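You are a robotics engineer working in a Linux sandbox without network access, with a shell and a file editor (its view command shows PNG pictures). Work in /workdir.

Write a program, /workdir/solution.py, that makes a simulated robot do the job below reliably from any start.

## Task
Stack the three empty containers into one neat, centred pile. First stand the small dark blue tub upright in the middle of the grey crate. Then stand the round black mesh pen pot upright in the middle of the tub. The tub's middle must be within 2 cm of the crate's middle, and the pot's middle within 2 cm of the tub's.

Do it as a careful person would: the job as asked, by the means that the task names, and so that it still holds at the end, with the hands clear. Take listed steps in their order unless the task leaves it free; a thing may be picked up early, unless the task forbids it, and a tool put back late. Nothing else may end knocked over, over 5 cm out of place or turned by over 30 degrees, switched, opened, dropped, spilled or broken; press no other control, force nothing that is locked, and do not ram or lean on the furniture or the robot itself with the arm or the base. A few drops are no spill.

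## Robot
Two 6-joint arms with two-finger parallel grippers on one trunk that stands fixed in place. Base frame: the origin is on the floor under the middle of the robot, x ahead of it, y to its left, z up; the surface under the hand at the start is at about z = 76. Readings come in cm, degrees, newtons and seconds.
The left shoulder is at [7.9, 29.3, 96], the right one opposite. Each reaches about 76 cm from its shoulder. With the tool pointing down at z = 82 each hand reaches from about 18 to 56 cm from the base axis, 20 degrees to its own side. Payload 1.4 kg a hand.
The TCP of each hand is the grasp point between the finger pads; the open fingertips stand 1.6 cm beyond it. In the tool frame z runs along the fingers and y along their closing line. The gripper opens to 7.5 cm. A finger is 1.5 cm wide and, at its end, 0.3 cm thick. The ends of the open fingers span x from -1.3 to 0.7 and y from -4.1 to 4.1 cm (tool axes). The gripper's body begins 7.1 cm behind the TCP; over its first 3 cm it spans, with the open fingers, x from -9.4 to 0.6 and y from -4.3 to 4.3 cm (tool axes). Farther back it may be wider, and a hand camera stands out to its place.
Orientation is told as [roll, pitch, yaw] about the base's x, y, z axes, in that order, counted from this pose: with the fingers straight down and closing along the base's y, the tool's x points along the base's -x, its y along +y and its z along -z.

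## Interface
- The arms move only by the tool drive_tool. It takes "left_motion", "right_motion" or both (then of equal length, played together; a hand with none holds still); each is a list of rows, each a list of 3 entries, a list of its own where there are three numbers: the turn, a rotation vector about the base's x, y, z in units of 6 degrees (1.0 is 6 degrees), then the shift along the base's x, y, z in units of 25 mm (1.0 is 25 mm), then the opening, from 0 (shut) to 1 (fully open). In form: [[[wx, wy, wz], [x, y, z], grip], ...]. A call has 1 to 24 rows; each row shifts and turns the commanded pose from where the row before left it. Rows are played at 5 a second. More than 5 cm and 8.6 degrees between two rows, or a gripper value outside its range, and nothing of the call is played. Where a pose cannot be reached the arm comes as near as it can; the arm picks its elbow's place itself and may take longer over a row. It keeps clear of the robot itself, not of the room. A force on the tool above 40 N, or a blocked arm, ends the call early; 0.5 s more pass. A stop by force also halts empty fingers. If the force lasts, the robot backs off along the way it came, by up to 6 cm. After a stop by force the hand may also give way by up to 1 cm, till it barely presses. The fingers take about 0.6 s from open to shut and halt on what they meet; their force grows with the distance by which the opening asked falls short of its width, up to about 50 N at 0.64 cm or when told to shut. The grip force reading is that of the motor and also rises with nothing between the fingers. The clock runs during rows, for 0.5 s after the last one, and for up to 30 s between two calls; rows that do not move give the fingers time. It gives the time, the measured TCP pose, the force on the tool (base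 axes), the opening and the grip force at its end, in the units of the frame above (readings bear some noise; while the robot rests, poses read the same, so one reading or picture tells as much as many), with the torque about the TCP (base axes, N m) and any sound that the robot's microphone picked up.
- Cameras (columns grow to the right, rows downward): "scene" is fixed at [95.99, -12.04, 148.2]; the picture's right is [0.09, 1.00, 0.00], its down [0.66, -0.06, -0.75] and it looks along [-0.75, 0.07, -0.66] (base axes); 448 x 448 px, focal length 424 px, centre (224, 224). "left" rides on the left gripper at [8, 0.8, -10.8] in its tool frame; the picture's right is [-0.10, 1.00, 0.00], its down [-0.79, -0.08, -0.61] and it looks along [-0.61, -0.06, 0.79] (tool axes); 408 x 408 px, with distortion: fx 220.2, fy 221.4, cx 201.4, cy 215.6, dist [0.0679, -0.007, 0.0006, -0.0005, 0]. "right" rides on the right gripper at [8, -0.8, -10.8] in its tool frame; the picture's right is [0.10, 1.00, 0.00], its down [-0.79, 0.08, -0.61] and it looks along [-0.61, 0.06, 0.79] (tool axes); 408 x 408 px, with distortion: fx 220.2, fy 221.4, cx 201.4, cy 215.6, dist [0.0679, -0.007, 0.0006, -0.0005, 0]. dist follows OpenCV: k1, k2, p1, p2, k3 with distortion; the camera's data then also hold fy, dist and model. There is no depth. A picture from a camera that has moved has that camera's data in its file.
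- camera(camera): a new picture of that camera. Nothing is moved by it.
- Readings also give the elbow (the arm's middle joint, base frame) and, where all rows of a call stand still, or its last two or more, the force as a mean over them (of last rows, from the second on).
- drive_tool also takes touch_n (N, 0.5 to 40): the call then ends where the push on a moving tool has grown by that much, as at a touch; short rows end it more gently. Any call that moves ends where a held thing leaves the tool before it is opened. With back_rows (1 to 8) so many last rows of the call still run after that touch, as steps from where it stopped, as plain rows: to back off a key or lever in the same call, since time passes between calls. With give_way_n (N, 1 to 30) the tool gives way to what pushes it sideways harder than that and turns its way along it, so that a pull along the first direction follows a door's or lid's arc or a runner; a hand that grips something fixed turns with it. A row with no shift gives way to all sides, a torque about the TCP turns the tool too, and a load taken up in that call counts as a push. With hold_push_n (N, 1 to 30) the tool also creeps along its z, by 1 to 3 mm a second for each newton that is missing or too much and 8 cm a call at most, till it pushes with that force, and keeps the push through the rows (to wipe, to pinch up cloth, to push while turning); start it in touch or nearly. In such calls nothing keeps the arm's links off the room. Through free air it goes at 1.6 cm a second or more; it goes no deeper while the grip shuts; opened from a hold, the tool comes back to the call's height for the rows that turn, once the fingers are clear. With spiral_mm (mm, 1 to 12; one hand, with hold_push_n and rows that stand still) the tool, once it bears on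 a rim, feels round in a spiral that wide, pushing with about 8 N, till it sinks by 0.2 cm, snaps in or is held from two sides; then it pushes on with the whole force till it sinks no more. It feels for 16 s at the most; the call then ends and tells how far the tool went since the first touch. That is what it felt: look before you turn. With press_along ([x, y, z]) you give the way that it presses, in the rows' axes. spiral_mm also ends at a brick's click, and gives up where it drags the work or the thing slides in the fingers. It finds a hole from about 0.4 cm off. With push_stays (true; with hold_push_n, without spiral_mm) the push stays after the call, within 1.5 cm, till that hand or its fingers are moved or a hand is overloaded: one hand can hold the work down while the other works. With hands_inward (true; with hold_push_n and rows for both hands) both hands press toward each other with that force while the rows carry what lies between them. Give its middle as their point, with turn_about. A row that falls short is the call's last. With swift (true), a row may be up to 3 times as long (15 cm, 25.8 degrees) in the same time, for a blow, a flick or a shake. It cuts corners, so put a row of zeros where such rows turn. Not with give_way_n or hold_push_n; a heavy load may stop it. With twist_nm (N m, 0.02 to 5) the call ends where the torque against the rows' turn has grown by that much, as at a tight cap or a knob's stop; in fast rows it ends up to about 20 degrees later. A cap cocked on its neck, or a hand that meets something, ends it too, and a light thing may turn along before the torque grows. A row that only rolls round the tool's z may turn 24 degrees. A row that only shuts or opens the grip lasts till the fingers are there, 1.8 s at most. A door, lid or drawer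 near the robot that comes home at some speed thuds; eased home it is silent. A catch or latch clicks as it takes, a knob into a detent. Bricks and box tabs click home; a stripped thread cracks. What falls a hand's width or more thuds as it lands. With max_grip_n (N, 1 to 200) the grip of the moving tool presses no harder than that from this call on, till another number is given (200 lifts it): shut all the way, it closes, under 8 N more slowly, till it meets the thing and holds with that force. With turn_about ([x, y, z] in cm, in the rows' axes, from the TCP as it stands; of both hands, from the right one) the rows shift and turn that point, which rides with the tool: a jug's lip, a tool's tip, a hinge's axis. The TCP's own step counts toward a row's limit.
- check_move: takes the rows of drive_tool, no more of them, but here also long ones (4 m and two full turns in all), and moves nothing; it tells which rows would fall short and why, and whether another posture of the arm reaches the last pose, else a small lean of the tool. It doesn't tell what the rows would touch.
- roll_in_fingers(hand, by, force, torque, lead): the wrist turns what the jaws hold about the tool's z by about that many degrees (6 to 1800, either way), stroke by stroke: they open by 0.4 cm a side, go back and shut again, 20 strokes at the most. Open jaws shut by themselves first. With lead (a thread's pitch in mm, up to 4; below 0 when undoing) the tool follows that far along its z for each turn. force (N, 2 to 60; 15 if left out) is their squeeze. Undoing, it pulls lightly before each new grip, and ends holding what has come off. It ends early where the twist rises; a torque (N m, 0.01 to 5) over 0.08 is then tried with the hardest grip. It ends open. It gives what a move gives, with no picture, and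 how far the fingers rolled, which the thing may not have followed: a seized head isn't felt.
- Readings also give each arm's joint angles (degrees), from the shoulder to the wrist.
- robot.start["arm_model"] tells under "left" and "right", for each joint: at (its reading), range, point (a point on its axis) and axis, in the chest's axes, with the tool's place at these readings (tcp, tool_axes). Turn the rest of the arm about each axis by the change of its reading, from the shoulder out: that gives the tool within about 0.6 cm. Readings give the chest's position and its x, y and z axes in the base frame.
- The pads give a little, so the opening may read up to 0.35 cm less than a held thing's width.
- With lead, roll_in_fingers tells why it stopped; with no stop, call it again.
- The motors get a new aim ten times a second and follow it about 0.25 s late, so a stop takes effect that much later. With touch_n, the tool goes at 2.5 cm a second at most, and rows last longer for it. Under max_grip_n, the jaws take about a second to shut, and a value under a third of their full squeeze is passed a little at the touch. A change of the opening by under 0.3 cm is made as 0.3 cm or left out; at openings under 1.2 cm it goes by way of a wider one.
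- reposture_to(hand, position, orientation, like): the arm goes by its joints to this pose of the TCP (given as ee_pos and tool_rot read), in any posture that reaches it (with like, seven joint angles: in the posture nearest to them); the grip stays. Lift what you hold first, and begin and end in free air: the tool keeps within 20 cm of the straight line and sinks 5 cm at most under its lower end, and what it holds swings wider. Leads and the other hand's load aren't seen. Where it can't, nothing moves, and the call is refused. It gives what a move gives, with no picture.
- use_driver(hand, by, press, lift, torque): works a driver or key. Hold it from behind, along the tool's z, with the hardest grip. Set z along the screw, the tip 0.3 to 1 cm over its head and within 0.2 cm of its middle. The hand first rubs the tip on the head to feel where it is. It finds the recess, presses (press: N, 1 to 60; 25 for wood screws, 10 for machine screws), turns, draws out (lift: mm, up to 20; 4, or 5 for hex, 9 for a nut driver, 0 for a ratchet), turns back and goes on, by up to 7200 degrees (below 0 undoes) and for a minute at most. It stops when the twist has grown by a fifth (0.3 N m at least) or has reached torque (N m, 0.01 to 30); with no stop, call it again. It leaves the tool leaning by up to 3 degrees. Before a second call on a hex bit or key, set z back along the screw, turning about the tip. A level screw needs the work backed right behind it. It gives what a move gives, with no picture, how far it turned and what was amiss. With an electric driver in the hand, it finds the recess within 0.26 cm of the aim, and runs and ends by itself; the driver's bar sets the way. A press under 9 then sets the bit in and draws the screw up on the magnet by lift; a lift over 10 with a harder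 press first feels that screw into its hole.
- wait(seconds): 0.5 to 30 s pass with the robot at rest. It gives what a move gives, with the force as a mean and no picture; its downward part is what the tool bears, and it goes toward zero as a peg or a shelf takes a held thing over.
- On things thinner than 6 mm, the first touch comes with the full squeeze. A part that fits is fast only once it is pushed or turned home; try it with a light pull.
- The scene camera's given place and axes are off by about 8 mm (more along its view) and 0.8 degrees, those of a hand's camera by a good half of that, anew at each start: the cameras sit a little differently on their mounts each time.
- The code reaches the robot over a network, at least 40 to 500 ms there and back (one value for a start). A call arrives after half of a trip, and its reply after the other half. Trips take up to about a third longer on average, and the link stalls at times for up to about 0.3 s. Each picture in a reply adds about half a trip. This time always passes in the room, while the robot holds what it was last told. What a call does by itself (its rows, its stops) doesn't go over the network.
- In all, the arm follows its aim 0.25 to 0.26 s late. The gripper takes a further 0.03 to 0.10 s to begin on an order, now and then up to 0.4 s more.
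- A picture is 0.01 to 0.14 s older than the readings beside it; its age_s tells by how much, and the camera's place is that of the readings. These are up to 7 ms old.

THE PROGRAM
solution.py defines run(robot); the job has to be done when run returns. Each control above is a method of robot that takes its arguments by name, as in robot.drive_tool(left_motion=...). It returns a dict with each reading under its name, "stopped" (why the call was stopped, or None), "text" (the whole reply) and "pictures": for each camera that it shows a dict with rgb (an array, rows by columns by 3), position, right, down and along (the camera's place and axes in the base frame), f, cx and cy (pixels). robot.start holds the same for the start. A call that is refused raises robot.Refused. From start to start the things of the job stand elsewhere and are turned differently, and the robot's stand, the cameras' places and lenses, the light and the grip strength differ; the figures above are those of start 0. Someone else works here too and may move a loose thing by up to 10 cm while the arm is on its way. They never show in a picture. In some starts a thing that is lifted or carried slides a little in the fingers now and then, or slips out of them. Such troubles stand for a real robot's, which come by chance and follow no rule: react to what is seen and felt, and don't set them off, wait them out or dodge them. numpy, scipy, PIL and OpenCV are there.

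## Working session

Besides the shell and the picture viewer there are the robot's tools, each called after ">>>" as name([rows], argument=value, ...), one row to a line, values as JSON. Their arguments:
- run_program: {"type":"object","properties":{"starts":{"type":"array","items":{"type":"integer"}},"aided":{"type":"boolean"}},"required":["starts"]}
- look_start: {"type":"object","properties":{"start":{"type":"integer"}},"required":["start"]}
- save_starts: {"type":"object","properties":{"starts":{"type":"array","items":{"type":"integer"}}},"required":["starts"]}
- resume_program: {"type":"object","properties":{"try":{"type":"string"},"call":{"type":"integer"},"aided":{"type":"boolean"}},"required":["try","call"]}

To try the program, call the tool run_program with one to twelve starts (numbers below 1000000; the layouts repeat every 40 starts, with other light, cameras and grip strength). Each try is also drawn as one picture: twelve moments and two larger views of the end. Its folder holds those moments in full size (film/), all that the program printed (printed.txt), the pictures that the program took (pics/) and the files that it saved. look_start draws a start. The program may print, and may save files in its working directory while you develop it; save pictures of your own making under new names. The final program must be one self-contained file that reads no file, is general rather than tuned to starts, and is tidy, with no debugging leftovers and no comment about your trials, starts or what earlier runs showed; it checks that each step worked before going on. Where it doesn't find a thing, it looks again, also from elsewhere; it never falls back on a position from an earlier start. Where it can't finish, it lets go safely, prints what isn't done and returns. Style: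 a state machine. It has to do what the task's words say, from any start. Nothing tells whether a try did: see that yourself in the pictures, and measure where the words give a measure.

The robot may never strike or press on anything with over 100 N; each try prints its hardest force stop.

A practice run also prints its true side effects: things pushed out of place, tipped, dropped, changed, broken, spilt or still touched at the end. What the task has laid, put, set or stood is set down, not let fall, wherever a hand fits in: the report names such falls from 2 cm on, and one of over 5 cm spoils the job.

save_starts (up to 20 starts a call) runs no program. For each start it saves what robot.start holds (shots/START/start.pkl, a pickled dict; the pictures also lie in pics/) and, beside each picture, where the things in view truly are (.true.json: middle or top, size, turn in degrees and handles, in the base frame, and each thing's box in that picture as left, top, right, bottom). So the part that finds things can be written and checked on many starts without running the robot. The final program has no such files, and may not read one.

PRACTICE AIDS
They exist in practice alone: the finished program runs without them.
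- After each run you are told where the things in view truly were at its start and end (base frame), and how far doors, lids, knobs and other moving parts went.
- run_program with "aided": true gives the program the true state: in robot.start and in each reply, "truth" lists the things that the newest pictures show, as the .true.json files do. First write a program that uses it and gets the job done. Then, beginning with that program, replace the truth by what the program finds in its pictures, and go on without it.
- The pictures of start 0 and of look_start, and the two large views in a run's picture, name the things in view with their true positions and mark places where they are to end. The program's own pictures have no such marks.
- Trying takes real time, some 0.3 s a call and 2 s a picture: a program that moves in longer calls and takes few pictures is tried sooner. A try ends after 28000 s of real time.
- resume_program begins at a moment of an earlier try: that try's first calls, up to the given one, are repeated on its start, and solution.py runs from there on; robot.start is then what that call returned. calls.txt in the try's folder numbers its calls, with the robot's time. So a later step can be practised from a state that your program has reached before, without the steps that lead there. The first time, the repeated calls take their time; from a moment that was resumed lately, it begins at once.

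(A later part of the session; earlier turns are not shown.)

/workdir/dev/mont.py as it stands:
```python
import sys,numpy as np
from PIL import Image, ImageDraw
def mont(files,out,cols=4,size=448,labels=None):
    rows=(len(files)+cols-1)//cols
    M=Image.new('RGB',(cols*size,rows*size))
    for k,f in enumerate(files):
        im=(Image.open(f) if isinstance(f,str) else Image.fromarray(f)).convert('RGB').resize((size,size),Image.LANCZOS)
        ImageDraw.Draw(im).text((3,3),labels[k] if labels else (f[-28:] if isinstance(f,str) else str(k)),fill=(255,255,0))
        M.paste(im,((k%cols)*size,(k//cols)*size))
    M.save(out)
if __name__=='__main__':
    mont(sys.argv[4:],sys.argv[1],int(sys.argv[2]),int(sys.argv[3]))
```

View /workdir/pics/m3.png

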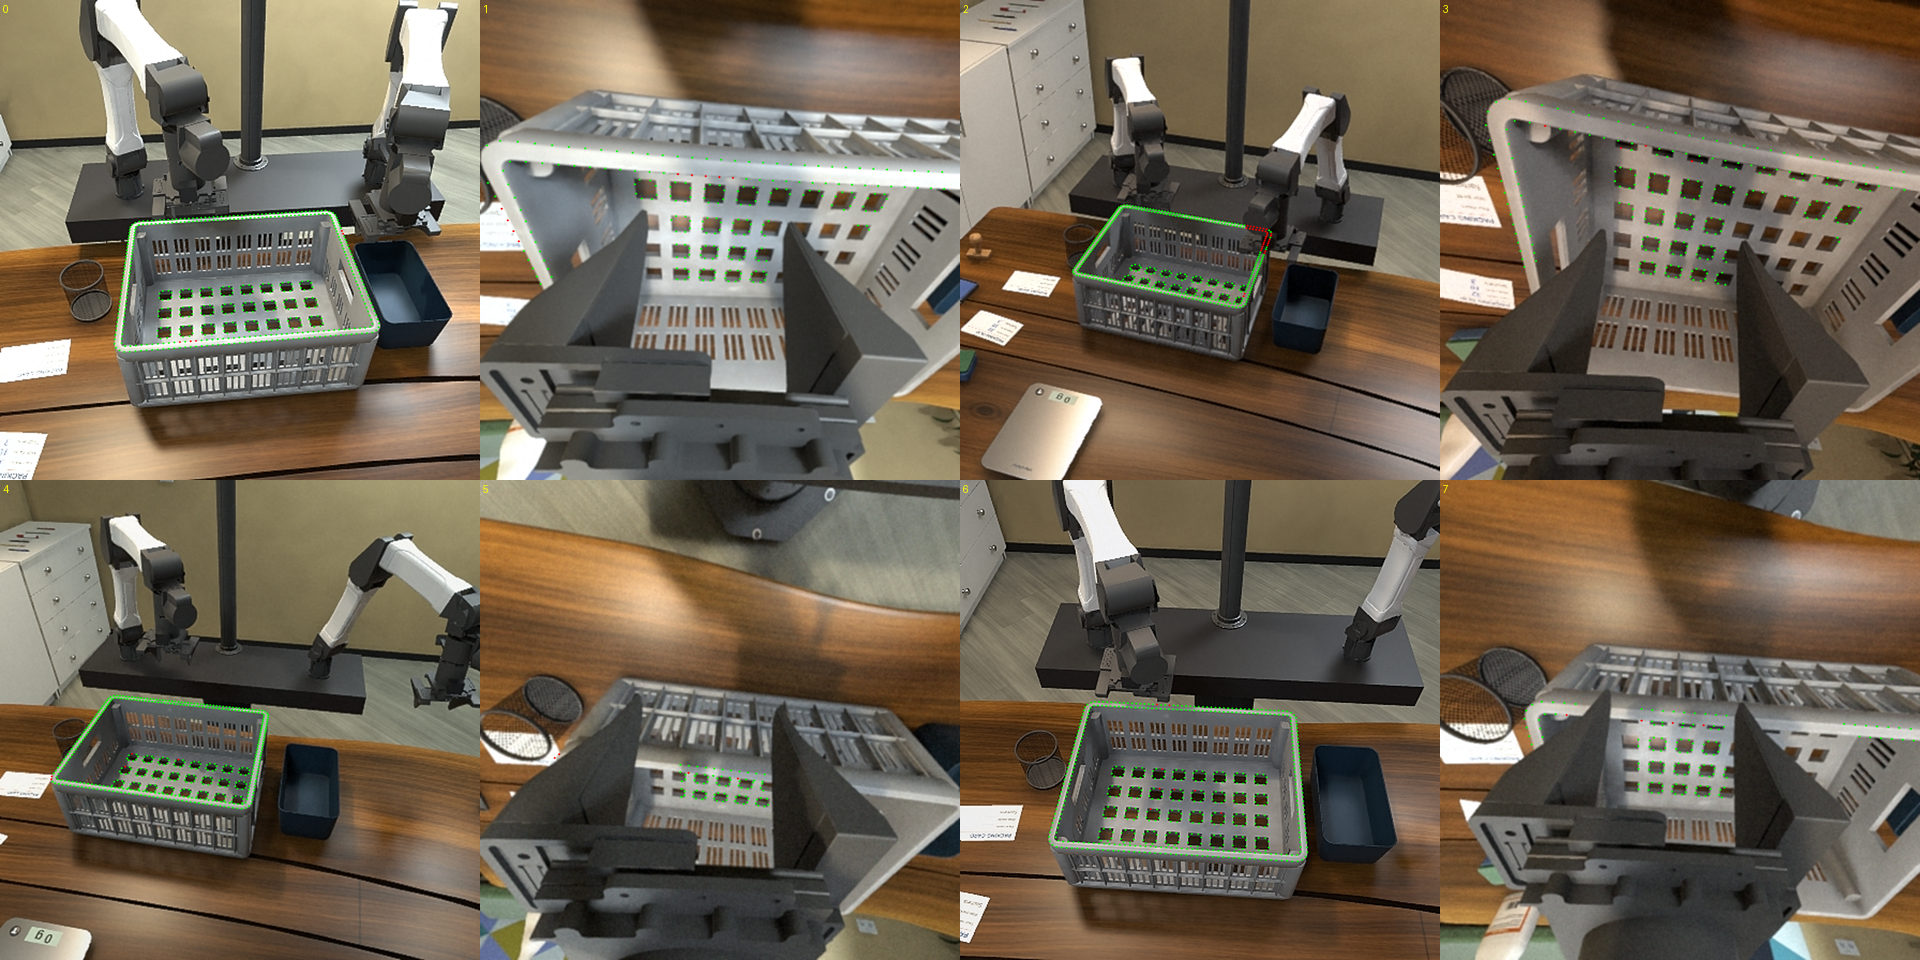

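```bash
cd /workdir; mkdir -p src; cat > src/a_geom.py <<'E'
import cv2
import numpy as np
from scipy.optimize import minimize
from scipy.spatial.transform import Rotation

# ------------------------------------------------------------------ geometry (cm, degrees)

TABLE_Z = 76.0
SIDES = ("left", "right")
TOOL_DOWN = np.diag([-1.0, 1.0, -1.0])


def frame(position=(0, 0, 0), axes=np.eye(3)):
    """4 x 4 poses from positions and rotation matrices; leading axes broadcast."""
    position, axes = np.asarray(position, float), np.asarray(axes, float)
    pose = np.zeros(np.broadcast_shapes(position.shape[:-1], axes.shape[:-2]) + (4, 4))
    pose[..., :3, :3], pose[..., :3, 3], pose[..., 3, 3] = axes, position, 1
    return pose


def turn(axis, degrees):
    """Poses that turn about one of the axes x, y, z."""
    i = "xyz".index(axis)
    j, k = (i + 1) % 3, (i + 2) % 3
    angle = np.radians(degrees)
    pose = frame(np.zeros(np.shape(angle) + (3,)))
    pose[..., j, j] = pose[..., k, k] = np.cos(angle)
    pose[..., k, j], pose[..., j, k] = np.sin(angle), -np.sin(angle)
    return pose


def moved(pose, points):
    return points @ np.swapaxes(pose[..., :3, :3], -1, -2) + pose[..., None, :3, 3]


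def raised(pose, height):
    return frame((0, 0, height)) @ pose


def standing(x, y, z, yaw):
    return frame((x, y, z)) @ turn("z", yaw)


def yaw_of(pose):
    return np.degrees(np.arctan2(pose[1, 0], pose[0, 0]))


def tilt_of(pose):
    return np.degrees(np.arccos(np.clip(pose[..., 2, 2], -1, 1)))


def gap_between(a, b):
    """Shift and turn (a rotation vector) that lead from pose a to pose b, in base axes."""
    return b[:3, 3] - a[:3, 3], Rotation.from_matrix(b[:3, :3] @ a[:3, :3].T).as_rotvec(degrees=True)


def tool_pose(coords):
    """Tool poses from x, y, z, roll, pitch, yaw as the robot tells them."""
    c = np.asarray(coords, float)
    return frame(c[..., :3]) @ turn("z", c[..., 5]) @ turn("y", c[..., 4]) @ turn("x", c[..., 3]) @ frame(axes=TOOL_DOWN)


def tool_coords(pose):
    return np.r_[pose[:3, 3], Rotation.from_matrix(pose[:3, :3] @ TOOL_DOWN).as_euler("xyz", degrees=True)]


def outline(half_x, half_y, radius, z, step):
    """Points round a level rounded rectangle, and their outward normals."""
    points, normals = [], []
    for quarter, (out, along) in enumerate([(half_x, half_y), (half_y, half_x)] * 2):
        axes = turn("z", 90 * quarter)[:3, :3]
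        count = round(2 * (along - radius) / step)
        for i in range(count):
            points.append(axes @ (out, ((2 * i + 1) / count - 1) * (along - radius), z))
            normals.append(axes[:, 0])
        count = round(np.pi / 2 * radius / step)
        for i in range(count):
            normal = turn("z", 90 * (i + 0.5) / count)[:3, 0]
            points.append(axes @ ((out - radius, along - radius, z) + radius * normal))
            normals.append(axes @ normal)
    return np.array(points), np.array(normals)


class Container:
    """An open container. Its frame lies under the middle of its foot, x along its length."""

    def __init__(self, name, length, width, height, corner, taper, wall, floor):
        self.name, self.half, self.height = name, np.array([length, width]) / 2, height
        self.corner, self.taper, self.wall, self.floor = corner, taper, wall, floor
        levels = [self.ring(z, step=2.5)[0] for z in np.linspace(0, height, 4)]
        self.balls = np.c_[np.vstack(levels), np.zeros(sum(map(len, levels)))]

    def ring(self, z, inset=0.0, step=1.0):
        inset += self.taper * (1 - z / self.height)
        return outline(*(self.half - inset), self.corner - inset, z, step)

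    def beside_wall(self, points):
        """Level distance of points in its frame from the wall's middle, below 0 inside."""
        x = np.abs(points[..., 0]) - (self.half[0] - self.corner)
        y = np.abs(points[..., 1]) - (self.half[1] - self.corner)
        outside = np.hypot(np.maximum(x, 0), np.maximum(y, 0)) + np.minimum(np.maximum(x, y), 0) - self.corner
        return outside + self.wall / 2 + self.taper * np.clip(1 - points[..., 2] / self.height, 0, 1)

    def distance(self, points):
        """Distance of points in its frame from its walls, below 0 within them."""
        side, above = np.abs(self.beside_wall(points)) - self.wall / 2, points[..., 2] - self.height
        return np.hypot(np.maximum(side, 0), np.maximum(above, 0)) + np.minimum(np.maximum(side, above), 0)

    def middle(self, pose):
        return pose[:3, 3] + pose[:3, 2] * self.height / 2


CRATE = Container("crate", 40.0, 30.0, 17.0, corner=2.0, taper=0.0, wall=1.0, floor=1.2)
TUB = Container("tub", 21.5, 12.7, 9.1, corner=2.0, taper=0.75, wall=0.25, floor=0.3)
POT = Container("pot", 8.0, 8.0, 9.8, corner=4.0, taper=0.0, wall=0.35, floor=0.3)
E
cat > src/b_arm.py <<'E'


# ------------------------------------------------------------------ the arms

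FULL_OPENING = 7.5


def hand_balls(opening):
    """Balls (x, y, z, radius) that fill a hand, in its tool frame. The fingertips come first."""
    tips = [(0.2, 1.2, 0.3), (-0.8, 1.2, 0.3), (0.1, -0.4, 0.6), (-1.4, -0.4, 0.6), (0, -2, 1), (-2.3, -2, 1)]
    roots = [(0, -4.5, 1.6), (-4.5, -4.5, 1.6), (0, -7, 2.3), (-4.5, -7, 2.3), (-8.8, -7, 2.3)]
    balls = [(x, s * (opening / 2 + thick - 0.45), z, 0.45) for x, z, thick in tips + roots for s in (-1, 1)]
    balls += [(x, y, -8.5, 1.1) for x in (-0.5, -4.4, -8.3) for y in (-3.4, 0, 3.4)]
    balls += [(-4.4, 0, z, 3.2) for z in (-11, -15, -19)] + [(-8.5, 0, -16.6, 3.5)]
    balls += [(x, 0, -12, 0.9) for x in (0.5, 2.5, 4.5, 6.5)] + [(8.9, y, -12, 1.8) for y in (-0.8, 0.8)]
    return np.array(balls)


TIP_BALLS = 12


class Arm:
    """One arm: its kinematics, its readings and how far they are off."""

    def __init__(self, robot, side):
        self.robot, self.side = robot, side
        model = robot.start["arm_model"][side]
        point, tool = np.array(model["point"]), frame(model["tcp"], np.transpose(model["tool_axes"]))
        self.base = np.r_[point[0, :2], point[1, 2]] + robot.start["chest position"]
        self.shoulder_out = np.linalg.norm(point[1, :2] - point[0, :2])
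        self.upper, self.fore = np.linalg.norm(point[3] - point[1]), np.linalg.norm(point[4] - point[3])
        wrist = point[6] + tool[:3, 2] * (tool[:3, 2] @ (point[5] - point[6]))
        self.neck = np.linalg.norm(wrist - point[4])
        self.wrist = moved(np.linalg.inv(tool), wrist[None])[0]
        self.pitch_limit, self.roll_limit = model["range"][4][1], model["range"][6][1]
        self.shift, self.twist = np.zeros(3), np.eye(3)
        self.grip = 1.0
        self.note(robot.start)

    def note(self, reply):
        self.read = tool_pose(np.r_[reply[self.side + "_ee_pos"], reply[self.side + "_tool_rot"]])
        self.opening = reply[self.side + "_width"]

    @property
    def pose(self):
        """Where the tool is believed to be."""
        return frame(self.read[:3, 3] + self.shift, self.read[:3, :3] @ self.twist)

    def believe(self, pose):
        self.shift, self.twist = pose[:3, 3] - self.read[:3, 3], self.read[:3, :3].T @ pose[:3, :3]

    def as_read(self, poses):
        return frame(poses[..., :3, 3] - self.shift, poses[..., :3, :3] @ self.twist.T)

    def posture(self, poses):
        """For tool poses: the reach to spare (cm, or 3 degrees of a joint for each) and the joints' places."""
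        poses = self.as_read(poses)
        wrist = moved(poses, self.wrist[None])[..., 0, :] - self.base
        radius = np.hypot(wrist[..., 0], wrist[..., 1])
        out, up = wrist * (1, 1, 0) / radius[..., None], np.array([0, 0, 1.0])
        pitch = np.arctan2((poses[..., :3, 2] * out).sum(-1), poses[..., 2, 2]) % (2 * np.pi)
        ahead = radius - self.shoulder_out - self.neck * np.sin(pitch)
        above = wrist[..., 2] - self.neck * np.cos(pitch)
        span = np.hypot(ahead, above)
        bend = np.arccos(np.clip((span**2 - self.upper**2 - self.fore**2) / (2 * self.upper * self.fore), -1, 1))
        lean = np.arctan2(ahead, above) - np.arctan2(self.fore * np.sin(bend), self.upper + self.fore * np.cos(bend))
        wrist_pitch = np.degrees(pitch - lean - bend) - 13.8
        across = np.cos(pitch)[..., None] * out - np.sin(pitch)[..., None] * up
        roll = np.degrees(np.arctan2((poses[..., :3, 1] * across).sum(-1), (poses[..., :3, 0] * across).sum(-1)))
        spare = np.minimum.reduce([self.upper + self.fore - span, radius - 17, span - 18,
                                   (self.pitch_limit - abs(wrist_pitch)) / 3, (self.roll_limit - abs(roll)) / 3])
        shoulder = self.base + self.shoulder_out * out
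        elbow = shoulder + self.upper * (np.sin(lean)[..., None] * out + np.cos(lean)[..., None] * up)
        return spare, (shoulder, elbow, shoulder + ahead[..., None] * out + above[..., None] * up)

    def spare_reach(self, poses):
        return self.posture(poses)[0]

    def link_balls(self):
        """Balls round the upper arm and the forearm, in the base frame."""
        shoulder, elbow, end = self.posture(self.pose)[1]
        places = np.vstack([np.linspace(shoulder - (0, 0, 5), elbow, 8), np.linspace(elbow, end, 7)])
        return np.c_[places, np.full(len(places), 4.8)]

    def follow(self, poses, step=3.5, **options):
        """Drive through the tool poses. Returns why the robot stopped early, or None."""
        rows, last = [], self.read
        for pose in self.as_read(np.array(poses)):
            shift, rotation = gap_between(last, pose)
            count = int(max(1, np.ceil(np.linalg.norm(shift) / step), np.ceil(np.linalg.norm(rotation) / 7.5)))
            rows += [[(rotation / count / 6).tolist(), (shift / count / 2.5).tolist(), self.grip]] * count
            last = pose
        for first in range(0, len(rows), 24):
            stopped = self.play(rows[first:first + 24], **options)
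            if stopped:
                return stopped
        return None

    def set_opening(self, opening):
        self.grip = opening / FULL_OPENING
        return self.play([[[0, 0, 0], [0, 0, 0], self.grip]] * 3)

    def play(self, rows, **options):
        reply = self.robot.drive_tool(**{self.side + "_motion": rows}, **options)
        self.note(reply)
        return reply["stopped"]
E
cat > src/c_plan.py <<'E'


# ------------------------------------------------------------------ planning

GRIP_DEPTH = {TUB: 1.2, POT: 0.6}  # how far the TCP goes below the rim
STRADDLE = 3.0  # opening with which the fingers go down on both sides of a wall


def clearances(poses, balls, places, other_balls=None):
    """Room that each ball has at each pose, from the table, the robot's stand and the containers."""
    points = moved(poses, balls[:, :3])
    room = np.minimum(points[..., 2] - TABLE_Z + 1.5, np.maximum(points[..., 0] - 13, points[..., 2] - 93))
    for thing, place in places.items():
        room = np.minimum(room, thing.distance(moved(np.linalg.inv(place), points)))
    if other_balls is not None:
        apart = np.linalg.norm(points[..., None, :] - other_balls[:, :3], axis=-1) - other_balls[:, 3]
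        room = np.minimum(room, apart.min(-1))
    return room - balls[:, 3]


def plan_path(arm, goal, balls, places):
    """A smooth path of tool poses to the goal that keeps clear and in reach, and its least margin."""
    ends = np.array([tool_coords(arm.pose), tool_coords(goal)])
    scale = np.array([1, 1, 1, 2.5, 2.5, 5])

    def margins(coords):
        poses = tool_pose(coords)
        return clearances(poses, balls, places), arm.spare_reach(poses)

    def spread(corners, spacing):
        lengths = np.r_[0, np.cumsum(np.linalg.norm(np.diff(corners / scale, axis=0), axis=1) + 1e-6)]
        stops = np.linspace(0, lengths[-1], int(lengths[-1] / spacing) + 3)
        return np.transpose([np.interp(stops, lengths, column) for column in corners.T])

    def least_margin(path):
        room, spare = margins(spread(path, 0.4))
        return min(room.min(), spare.min() + 0.5)

    def cost(flat):
        inner = flat.reshape(-1, 6)
        nudges = np.vstack([np.zeros(6), 1e-3 * np.eye(6)])
        room, spare = margins((inner + nudges[:, None]) * scale)
        risk = 4 * (np.maximum(3.5 - room, 0) ** 4).sum(-1) ** 0.75 + 6 * np.maximum(2.5 - spare, 0) ** 2
        steps = np.diff(np.vstack([ends[0] / scale, inner, ends[1] / scale]), axis=0)
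        slope = 2 * (steps[:-1] - steps[1:]) * 2 + (risk[1:] - risk[0]).T / 1e-3
        return 2 * (steps**2).sum() + risk[0].sum(), slope.ravel()

    room, spare = margins(ends)
    at_ends = min(room.min(), spare.min() + 0.5, 3.0)
    best, best_margin = spread(ends, 2.5), least_margin(ends)
    lowest = (moved(tool_pose(ends), balls[:, :3])[..., 2] - balls[:, 3]).min(-1)
    top = max([TABLE_Z] + [place[2, 3] + thing.height for thing, place in places.items()])
    for height in (0, top + 3, top + 7):
        if best_margin > at_ends - 0.3:
            break
        over = ends + np.maximum(height - lowest, 0)[:, None] * np.eye(6)[2]
        first = spread(np.array([ends[0], over[0], over[1], ends[1]]), 2.0)
        if margins(spread(first, 0.4))[0].min() < min(at_ends, 0.5) - 0.2 and height < top + 7:
            continue
        found = minimize(cost, (first[1:-1] / scale).ravel(), jac=True, method="L-BFGS-B", options={"maxiter": 80})
        path = np.vstack([ends[0], found.x.reshape(-1, 6) * scale, ends[1]])
        if least_margin(path) > best_margin:
            best, best_margin = path, least_margin(path)
    return tool_pose(best[1:]), best_margin


def wall_grips(thing):
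    """Tool poses in the thing's frame that pinch its wall, and how awkward each is."""
    if thing is POT:
        spots = [(bearing, thing.half[0], 0, 0) for bearing in range(0, 360, 10)]
    else:
        spots = [(bearing, thing.half[1], along, 0.06 * abs(along)) for bearing in (0, 180) for along in range(-6, 7, 2)]
        spots += [(bearing, thing.half[0], 0, 0.7) for bearing in (90, 270)]
    draft = np.degrees(np.arctan2(thing.taper, thing.height))
    grips, costs = [], []
    for bearing, out, along, cost in spots:
        wall = turn("z", bearing) @ frame((along, out - thing.wall / 2, thing.height)) @ turn("x", -draft)
        for facing in (0, 180):
            for tilt in range(0, 41, 5):
                hand = turn("z", facing) @ turn("y", -tilt) @ frame(axes=TOOL_DOWN)
                grips.append(wall @ frame((0, 0, -GRIP_DEPTH[thing])) @ hand)
                costs.append(cost + 0.006 * abs(tilt - 20))
    return np.array(grips), np.array(costs)


def grip_margins(arm, thing, place, grips, others):
    """For each grip of the thing at that place: the least room or reach to spare on the way in and out."""
    balls, margin = hand_balls(STRADDLE), np.full(len(grips), 3.0)
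    for height in (0, 2.5, 5):
        poses = raised(place @ grips, height)
        margin = np.minimum(margin, arm.spare_reach(poses) + 0.25 * height)
        usable = margin > -1
        if usable.any():
            room = np.minimum(clearances(poses[usable], balls[TIP_BALLS:], others).min(-1),
                              clearances(poses[usable], balls[:TIP_BALLS], others).min(-1) + 1.5)
            room = np.minimum(room, clearances(poses[usable], balls[-6:], {thing: place}).min(-1) + 1.5)
            margin[usable] = np.minimum(margin[usable], room)
    return margin
E
cat > dev/t_aided.py <<'E'


import pickle, time
class Rec:
    def __init__(s,r): s.r=r; s.start=r.start; s.log=[('start',{},r.start)]; s.Refused=r.Refused; s.truth=r.start.get('truth'); s.tag=''
    def __getattr__(s,n):
        def f(**k):
            o=getattr(s.r,n)(**k); s.log.append((n,dict(k,tag=s.tag),o)); s.truth=o.get('truth',s.truth); return o
        return f
NAMES={'hand-out crate':CRATE,'small plastic tub':TUB,'pen pot':POT}
def run(robot):
    robot=Rec(robot)
    try: job(robot)
    finally: pickle.dump(robot.log,open('log.pkl','wb'))
def job(robot):
    np.set_printoptions(precision=1,suppress=True,floatmode='fixed',linewidth=200)
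    arms={s:Arm(robot,s) for s in SIDES}; places={}
    def look(tag,*cams):
        robot.tag=tag
        for c in cams:
            robot.camera(camera=c)
            for t in robot.truth:
                if 'centre' in t and t['name'] in NAMES:
                    th=NAMES[t['name']]; places[th]=standing(*t['centre'][:2],t['centre'][2]-th.height/2,t['yaw'])
        print('  look',tag,[(t['name'][-3:],t['centre'],t['yaw'],t['tilt']) for t in robot.truth if 'centre' in t and t['name'] in NAMES])
    def rep(a,tag,goal,st):
        o=robot.log[-1][2]; print(tag,a.side,'err',*gap_between(goal,a.pose),'F',o[a.side+'_contact_force'],'w',a.opening,o[a.side+'_gripper_force'],'stop',st,[k for k in o if 'reach' in k],o['t'])
    def go(a,goal,tag,balls=None,skip=None):
        t0=time.process_time()
        p,m=plan_path(a,goal,hand_balls(a.opening) if balls is None else balls,{k:v for k,v in places.items() if k is not skip})
        print('   path',len(p),round(m,2),round(time.process_time()-t0,1)); rep(a,tag,goal,a.follow(p)); return p
    def line(a,goal,tag,**k): rep(a,tag,goal,a.follow([goal],**k))
    def transfer(a,thing,grip,goal,other):
        a.set_opening(STRADDLE)
        go(a,raised(places[thing]@grip,6),'pre'); look('pre '+thing.name,a.side)
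        g=places[thing]@grip
        go(a,raised(g,5),'pre2'); line(a,raised(g,5),'pre3')
        line(a,g,'down',step=1,touch_n=12); line(a,g,'down2'); look('down '+thing.name,a.side)
        rep(a,'close',g,a.set_opening(0)); look('closed '+thing.name,a.side)
        line(a,raised(g,2.5),'lift',step=1); look('lift '+thing.name,a.side,'scene')
        held=np.c_[moved(np.linalg.inv(grip),thing.balls[:,:3]),thing.balls[:,3]]; balls=np.vstack([hand_balls(0.3),held])
        hover=raised(goal@grip,2.5)
        p,m=plan_path(a,hover,balls,{k:v for k,v in places.items() if k is not thing}); print('   carry',len(p),m)
        low=moved(p,held[:,:3])[...,2].min(-1); rim=93 if thing is TUB else 86.3
        k=np.nonzero(low>rim+1.5)[0]
        if len(k):
            rep(a,'over',p[k[-1]],a.follow(p[:k[-1]+1],step=3)); look('over '+thing.name,a.side,'scene',other.side); p=p[k[-1]+1:]
        rep(a,'hover',hover,a.follow(p,step=2)); line(a,hover,'hover2'); look('hover '+thing.name,a.side,'scene',other.side)
        line(a,raised(goal@grip,-.7),'set',step=.5,touch_n=7); look('set '+thing.name,a.side)
        rep(a,'open',goal@grip,a.set_opening(STRADDLE)); 
        line(a,raised(a.pose,5),'up',step=1.5); look('up '+thing.name,a.side,'scene')
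    def watch(a):
        c=places[CRATE][:3,3]; yaw=np.degrees(np.arctan2(*(c-a.base)[1::-1])); d=turn('z',yaw)[:3,0]
        return tool_pose([*(a.base+d*28)[:2],111,0,-25,yaw])
    def park(a): return tool_pose([28,a.base[1]*1.05,107,0,-18,0])
    L,R=arms['left'],arms['right']
    look('start','scene')
    for a in (L,R): go(a,park(a),'park')
    look('survey','scene','left','right')
    go(R,watch(R),'watch'); look('watch','right')
    grips,cost=wall_grips(TUB)
    def best(a,thing,grips,cost,src,goals):
        oth={k:v for k,v in places.items() if k is not thing}
        m0=grip_margins(a,thing,src,grips,oth); out=[]
        for g in goals:
            m=np.minimum(np.minimum(m0,grip_margins(a,thing,g,grips,oth)),2)-cost; out.append((m.max(),m.argmax(),g))
        s,i,g=max(out,key=lambda x:x[0]); print('plan',thing.name,round(s,2),tool_coords(src@grips[i]),tool_coords(g@grips[i])); return s,grips[i],g
    for k in range(2):
        goals=[raised(places[CRATE]@turn('z',y),1.2) for y in(0,180)]
        s,grip,goal=best(L,TUB,grips,cost,places[TUB],goals)
        if s>1.2 or k: transfer(L,TUB,grip,goal,R); break
        s,grip,goal=best(L,TUB,grips,cost,places[TUB],[frame((-2,5,0))@places[TUB]]); transfer(L,TUB,grip,goal,R)
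    go(L,watch(L),'watch'); look('verify tub','left','right','scene')
    grips,cost=wall_grips(POT)
    goals=[raised(places[TUB]@turn('z',y),.3) for y in range(0,360,10)]
    s,grip,goal=best(R,POT,grips,cost,places[POT],goals); transfer(R,POT,grip,goal,L)
    go(R,watch(R),'watch'); look('verify pot','left','right','scene')
E
cat src/a_geom.py src/b_arm.py src/c_plan.py dev/t_aided.py > solution.py; python3 -c "import solution"
```

```text
(no output)
```

>>> run_program(starts=[14], aided=true)

```text
start 14: the program ran to its end; ended at 128 s after 98 calls; force stops 0; side effects: none; picture: runs/004_start14/film.png
truly, at the start (base frame, cm): small plastic tub middle [54.0, 24.0, 80.5], turned 0.0 degrees; pen pot middle [48.0, -37.0, 80.9], turned -90.0 degrees; small plastic tub top [54.0, 24.0, 76.3], turned 0.0 degrees; hand-out crate middle [57.0, -7.0, 84.5], turned -90.0 degrees; wet wipe pack middle [43.4, 73.8, 78.5], turned -40.0 degrees; travel wipe sachet middle [45.3, 78.8, 81.5], turned -78.0 degrees
truly, at the end (base frame, cm): small plastic tub middle [56.8, -6.4, 81.7], turned -92.0 degrees; pen pot middle [56.5, -7.1, 82.4], turned -88.0 degrees; hand-out crate middle [57.0, -7.0, 84.5], turned -90.0 degrees
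9, 1.8] w 3.04 0.1 stop None [] 91.5
pre3 right err [-0.0  0.0 -0.2] [0.1 0.3 0.2] F [1.2, -0.7, 2.2] w 3.04 0.0 stop None [] 92.5
down right err [ 0.0 -0.1  0.1] [0.1 0.1 0.0] F [4.7, 0.1, 1.4] w 3.04 0.1 stop None [] 95.5
down2 right err [ 0.0 -0.0 -0.0] [0.2 0.1 0.2] F [0.3, 0.0, 2.0] w 3.04 0.1 stop None [] 96.6
  look down pot [('tub', [56.8, -6.4, 81.7], -92.0, 0), ('pot', [48.0, -37.0, 80.9], -90.0, 0), ('ate', [57.0, -7.0, 84.5], -90.0, 0)]
close right err [ 0.1  0.1 -0.2] [ 0.4 -0.1  0.2] F [-0.7, 0.3, 0.6] w 0.47 53.7 stop None [] 98.9
  look closed pot [('tub', [56.8, -6.4, 81.7], -92.0, 0), ('pot', [48.1, -36.6, 81.0], -85.0, 1), ('ate', [57.0, -7.0, 84.5], -90.0, 0)]
lift right err [-0.7  0.2 -1.2] [ 0.6  2.1 -0.2] F [2.4, -0.3, -3.9] w 0.47 53.6 stop None [] 100.8
  look lift pot [('tub', [56.8, -6.4, 81.7], -92.0, 0), ('pot', [47.2, -36.5, 82.2], -86.0, 1), ('ate', [57.0, -7.0, 84.5], -90.0, 0)]
   carry 35 1.717065925612952
over right err [ 0.3 -0.5  0.8] [-1.0 -0.7 -0.2] F [4.2, 1.2, 2.0] w 0.47 54.3 stop None [] 110.2
  look over pot [('tub', [56.8, -6.4, 81.7], -92.0, 0), ('pot', [56.7, -10.7, 94.8], -92.0, 8), ('ate', [57.0, -7.0, 84.5], -90.0, 0)]
hover right err [-0.0 -0.0 -0.0] [-0.1 -0.3 -0.5] F [-6.3, -2.3, -1.4] w 0.47 54.4 stop None [] 114.0
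hover2 right err [-0.0  0.1 -0.1] [ 0.1 -0.0  0.3] F [-13.6, -5.0, -4.2] w 0.47 53.2 stop None [] 115.2
  look hover pot [('tub', [56.8, -6.4, 81.7], -92.0, 0), ('pot', [56.8, -6.1, 84.9], -87.0, 2), ('ate', [57.0, -7.0, 84.5], -90.0, 0)]
set right err [-0.2 -0.0  2.7] [-0.1  0.4  0.2] F [-0.8, -1.3, -1.0] w 0.47 53.9 stop stopped in row 2 (right hand): the force on the tool changed by as much as was asked; the commanded pose now lies on the row's line, as far along as the tool got [] 118.0
  look set pot [('tub', [56.8, -6.4, 81.7], -92.0, 0), ('pot', [56.6, -6.2, 84.4], -87.0, 1), ('ate', [57.0, -7.0, 84.5], -90.0, 0)]
open right err [-0.1  0.0  2.4] [0.0 0.1 0.1] F [-1.1, -0.2, -0.6] w 2.96 0.1 stop None [] 120.2
up right err [ 0.0  0.1 -0.2] [ 0.1 -0.2  0.0] F [4.9, 1.4, -1.3] w 2.96 0.2 stop None [] 121.9
  look up pot [('tub', [56.8, -6.4, 81.7], -92.0, 0), ('pot', [56.5, -7.1, 82.4], -88.0, 0), ('ate', [57.0, -7.0, 84.5], -90.0, 0)]
   path 14 0.63 0.0
watch right err [ 0.2  0.3 -0.0] [-0.3  0.3  0.7] F [-1.0, -1.0, -2.2] w 2.96 0.1 stop None [] 126.5
  look verify pot [('tub', [56.8, -6.4, 81.7], -92.0, 0), ('pot', [56.5, -7.1, 82.4], -88.0, 0), ('ate', [57.0, -7.0, 84.5], -90.0, 0)]
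```

```bash
cd /workdir; head -c 9000 runs/004_start14/printed.txt | sed "s/, ('ate.*//" | cut -c1-220 | head -70; python3 dev/mont.py pics/m3.png 6 320 $(ls runs/004_start14/pics/*.png | tail -n +5 | grep -v scene | head -36)
```

```text
  look start [('tub', [54.0, 24.0, 80.5], 0.0, 0), ('pot', [48.0, -37.0, 80.9], -90.0, 0)
   path 9 2.94 0.0
park left err [ 0.1  0.1 -0.3] [-0.2  0.6  0.1] F [-0.2, 1.9, -4.3] w 7.49 0.0 stop None [] 3.1
   path 12 2.95 0.0
park right err [ 0.0  0.1 -0.3] [-0.4  0.8  0.1] F [-1.1, 0.7, -2.4] w 7.49 0.0 stop None [] 6.3
  look survey [('tub', [54.0, 24.0, 80.5], 0.0, 0), ('pot', [48.0, -37.0, 80.9], -90.0, 0)]
   path 8 2.89 0.0
watch right err [-0.3 -0.3  0.2] [ 0.6 -0.3 -0.4] F [-3.1, -2.8, -6.3] w 7.49 0.0 stop None [] 10.3
  look watch [('tub', [54.0, 24.0, 80.5], 0.0, 0), ('pot', [48.0, -37.0, 80.9], -90.0, 0)
plan tub -0.45 [ 54.0  17.9  83.9   5.4 -29.9  -2.7] [ 50.9  -7.0  85.1   5.4 -29.9 -92.7]
plan tub 2.0 [ 54.0  30.1  83.9  -5.0 -19.9   1.7] [ 52.0  35.1  83.9  -5.0 -19.9   1.7]
   path 14 3.05 0.0
pre left err [-0.3 -0.1  0.6] [ 0.6 -0.7  0.1] F [-10.4, 0.0, -1.6] w 3.04 0.1 stop None [] 16.4
  look pre tub [('tub', [47.1, 22.1, 80.5], 0.0, 0), ('pot', [48.0, -37.0, 80.9], -90.0, 0)
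   path 4 2.26 0.0
pre2 left err [ 0.3  0.0 -0.7] [-0.3  1.0  0.1] F [8.8, 0.0, -0.3] w 3.04 0.1 stop None [] 18.5
pre3 left err [-0.1  0.0 -0.0] [-0.2 -0.1  0.0] F [8.2, -0.3, -0.3] w 3.04 0.1 stop None [] 19.5
down left err [ 0.2 -0.1  0.9] [-0.2 -1.4 -0.1] F [-0.3, 0.7, 2.1] w 3.04 0.0 stop None [] 22.4
down2 left err [-0.2  0.0 -0.2] [-0.1  0.2 -0.0] F [-0.6, 0.6, 1.0] w 3.04 0.1 stop None [] 23.4
  look down tub [('tub', [47.1, 22.1, 80.5], 0.0, 0), ('pot', [48.0, -37.0, 80.9], -90.0, 0)
close left err [-0.1 -0.2 -0.2] [-0.5  0.2  0.0] F [-2.1, 0.5, 2.5] w 0.26 54.2 stop None [] 25.6
  look closed tub [('tub', [47.0, 22.1, 80.6], -1.0, 0), ('pot', [48.0, -37.0, 80.9], -90.0, 0)
lift left err [-0.7  0.1 -1.6] [0.4 2.5 0.2] F [-3.1, -0.3, -3.8] w 0.26 54.3 stop None [] 27.6
  look lift tub [('tub', [46.2, 22.5, 81.4], -1.0, 3), ('pot', [48.0, -37.0, 80.9], -90.0, 0)
   carry 5 1.8146747038929476
hover left err [0.4 0.1 1.0] [ 1.2 -1.7 -0.3] F [-6.5, -1.3, -2.3] w 0.26 54.0 stop None [] 30.5
hover2 left err [-0.1  0.0  0.1] [ 0.0  0.1 -0.0] F [-5.6, -1.3, -0.7] w 0.26 54.2 stop None [] 31.5
  look hover tub [('tub', [51.9, 28.9, 83.1], -2.0, 2), ('pot', [48.0, -37.0, 80.9], -90.0, 0)
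set left err [0.2 0.0 0.7] [-0.2 -0.2 -0.1] F [1.0, -0.1, 2.0] w 0.26 53.8 stop None [] 35.3
  look set tub [('tub', [52.1, 28.8, 80.7], -2.0, 1), ('pot', [48.0, -37.0, 80.9], -90.0, 0)
open left err [ 0.2 -0.0 -0.2] [-0.3 -0.6 -0.1] F [-0.2, -0.3, 0.9] w 3.04 0.0 stop None [] 37.4
up left err [-0.3 -0.0 -1.2] [-0.1  1.0  0.1] F [-0.7, -0.9, -2.2] w 3.04 0.1 stop None [] 39.2
  look up tub [('tub', [52.1, 28.8, 80.5], -2.0, 0), ('pot', [48.0, -37.0, 80.9], -90.0, 0)
plan tub 1.88 [ 51.9  22.7  83.9   6.1 -39.8  -5.9] [ 50.9  -7.0  85.1   6.1 -39.8 -93.9]
   path 8 0.85 0.0
pre left err [0.3 0.2 0.3] [-0.2  0.3 -0.4] F [8.5, -1.6, 0.4] w 3.04 0.1 stop None [] 44.2
  look pre tub [('tub', [52.1, 28.8, 80.5], -2.0, 0), ('pot', [48.0, -37.0, 80.9], -90.0, 0)
   path 2 2.4 0.0
pre2 left err [ 0.0 -0.0  0.4] [ 0.1 -0.6  0.1] F [3.1, -0.4, 0.1] w 3.04 0.1 stop None [] 45.9
pre3 left err [0.1 0.0 0.4] [ 0.0 -0.8  0.2] F [-0.3, 0.4, 2.2] w 3.04 0.0 stop None [] 47.0
down left err [-0.0 -0.0  0.2] [-0.1  0.0  0.1] F [-0.2, 0.4, 1.7] w 3.04 0.0 stop None [] 50.0
down2 left err [-0.0 -0.0 -0.2] [-0.1  0.2  0.1] F [-1.7, -0.1, 1.6] w 3.04 0.1 stop None [] 51.0
  look down tub [('tub', [52.1, 28.8, 80.5], -2.0, 0), ('pot', [48.0, -37.0, 80.9], -90.0, 0)
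close left err [ 0.1 -0.1 -0.1] [-0.2 -0.1 -0.0] F [-0.5, 0.0, 1.5] w 0.26 54.4 stop None [] 53.2
  look closed tub [('tub', [52.3, 29.0, 80.8], -3.0, 2), ('pot', [48.0, -37.0, 80.9], -90.0, 0)
lift left err [-0.9  0.1 -1.9] [ 0.3  2.8 -0.1] F [-2.9, 0.0, -3.1] w 0.26 54.4 stop None [] 55.1
  look lift tub [('tub', [51.1, 29.2, 81.5], -3.0, 4), ('pot', [48.0, -37.0, 80.9], -90.0, 0)
   carry 37 1.6259482439276383
over left err [0.4 0.2 1.0] [-1.6  0.4 -0.0] F [-8.6, 5.5, -6.3] w 0.26 54.3 stop None [] 63.5
  look over tub [('tub', [56.2, 3.3, 101.1], -60.0, 8), ('pot', [48.0, -37.0, 80.9], -90.0, 0)
hover left err [-0.2 -0.1  0.3] [-0.3 -0.0  0.4] F [-12.1, 7.5, -2.6] w 0.26 53.9 stop None [] 68.5
hover2 left err [-0.0 -0.0 -0.4] [ 0.2  0.2 -0.3] F [-10.6, 5.3, -2.8] w 0.26 54.2 stop None [] 69.5
  look hover tub [('tub', [57.1, -6.8, 83.6], -92.0, 1), ('pot', [48.0, -37.0, 80.9], -90.0, 0)
set left err [-0.3  0.1  1.6] [ 0.8  1.1 -0.2] F [-4.1, 2.1, -1.0] w 0.26 53.7 stop stopped in row 5 (left hand): the force on the tool changed by as much as was asked; the commanded pose now lies on the row's line, as f
  look set tub [('tub', [56.8, -6.5, 82.3], -92.0, 2), ('pot', [48.0, -37.0, 80.9], -90.0, 0)
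open left err [-0.1 -0.0  0.9] [ 0.6  0.5 -0.2] F [-1.8, 1.9, -1.5] w 3.04 0.1 stop None [] 75.1
up left err [ 0.5 -0.3  1.2] [-1.2 -1.7 -0.0] F [3.8, -2.6, 1.3] w 3.04 0.1 stop None [] 76.9
  look up tub [('tub', [56.8, -6.4, 81.7], -92.0, 0), ('pot', [48.0, -37.0, 80.9], -90.0, 0)
   path 17 1.57 0.0
watch left err [-0.0  0.0 -1.2] [-0.1  1.6 -0.5] F [1.7, -3.1, 1.6] w 3.04 0.1 stop None [] 82.2
  look verify tub [('tub', [56.8, -6.4, 81.7], -92.0, 0), ('pot', [48.0, -37.0, 80.9], -90.0, 0)
plan pot 1.97 [ 44.4 -35.7  85.2  -0.0 -25.0  70.0] [ 53.3  -5.0  86.7   0.0 -25.0  68.0]
   path 14 3.03 0.0
pre right err [-0.1  0.2  0.1] [-0.3  0.0 -0.3] F [-7.1, 2.9, -2.0] w 3.04 0.1 stop None [] 89.7
  look pre pot [('tub', [56.8, -6.4, 81.7], -92.0, 0), ('pot', [48.0, -37.0, 80.9], -90.0, 0)
   path 2 2.98 0.0
pre2 right err [ 0.3 -0.2  0.5] [-0.5 -0.7  0.1] F [0.6, 0.9, 1.8] w 3.04 0.1 stop None [] 91.5
pre3 right err [-0.0  0.0 -0.2] [0.1 0.3 0.2] F [1.2, -0.7, 2.2] w 3.04 0.0 stop None [] 92.5
down right err [ 0.0 -0.1  0.1] [0.1 0.1 0.0] F [4.7, 0.1, 1.4] w 3.04 0.1 stop None [] 95.5
down2 right err [ 0.0 -0.0 -0.0] [0.2 0.1 0.2] F [0.3, 0.0, 2.0] w 3.04 0.1 stop None [] 96.6
```

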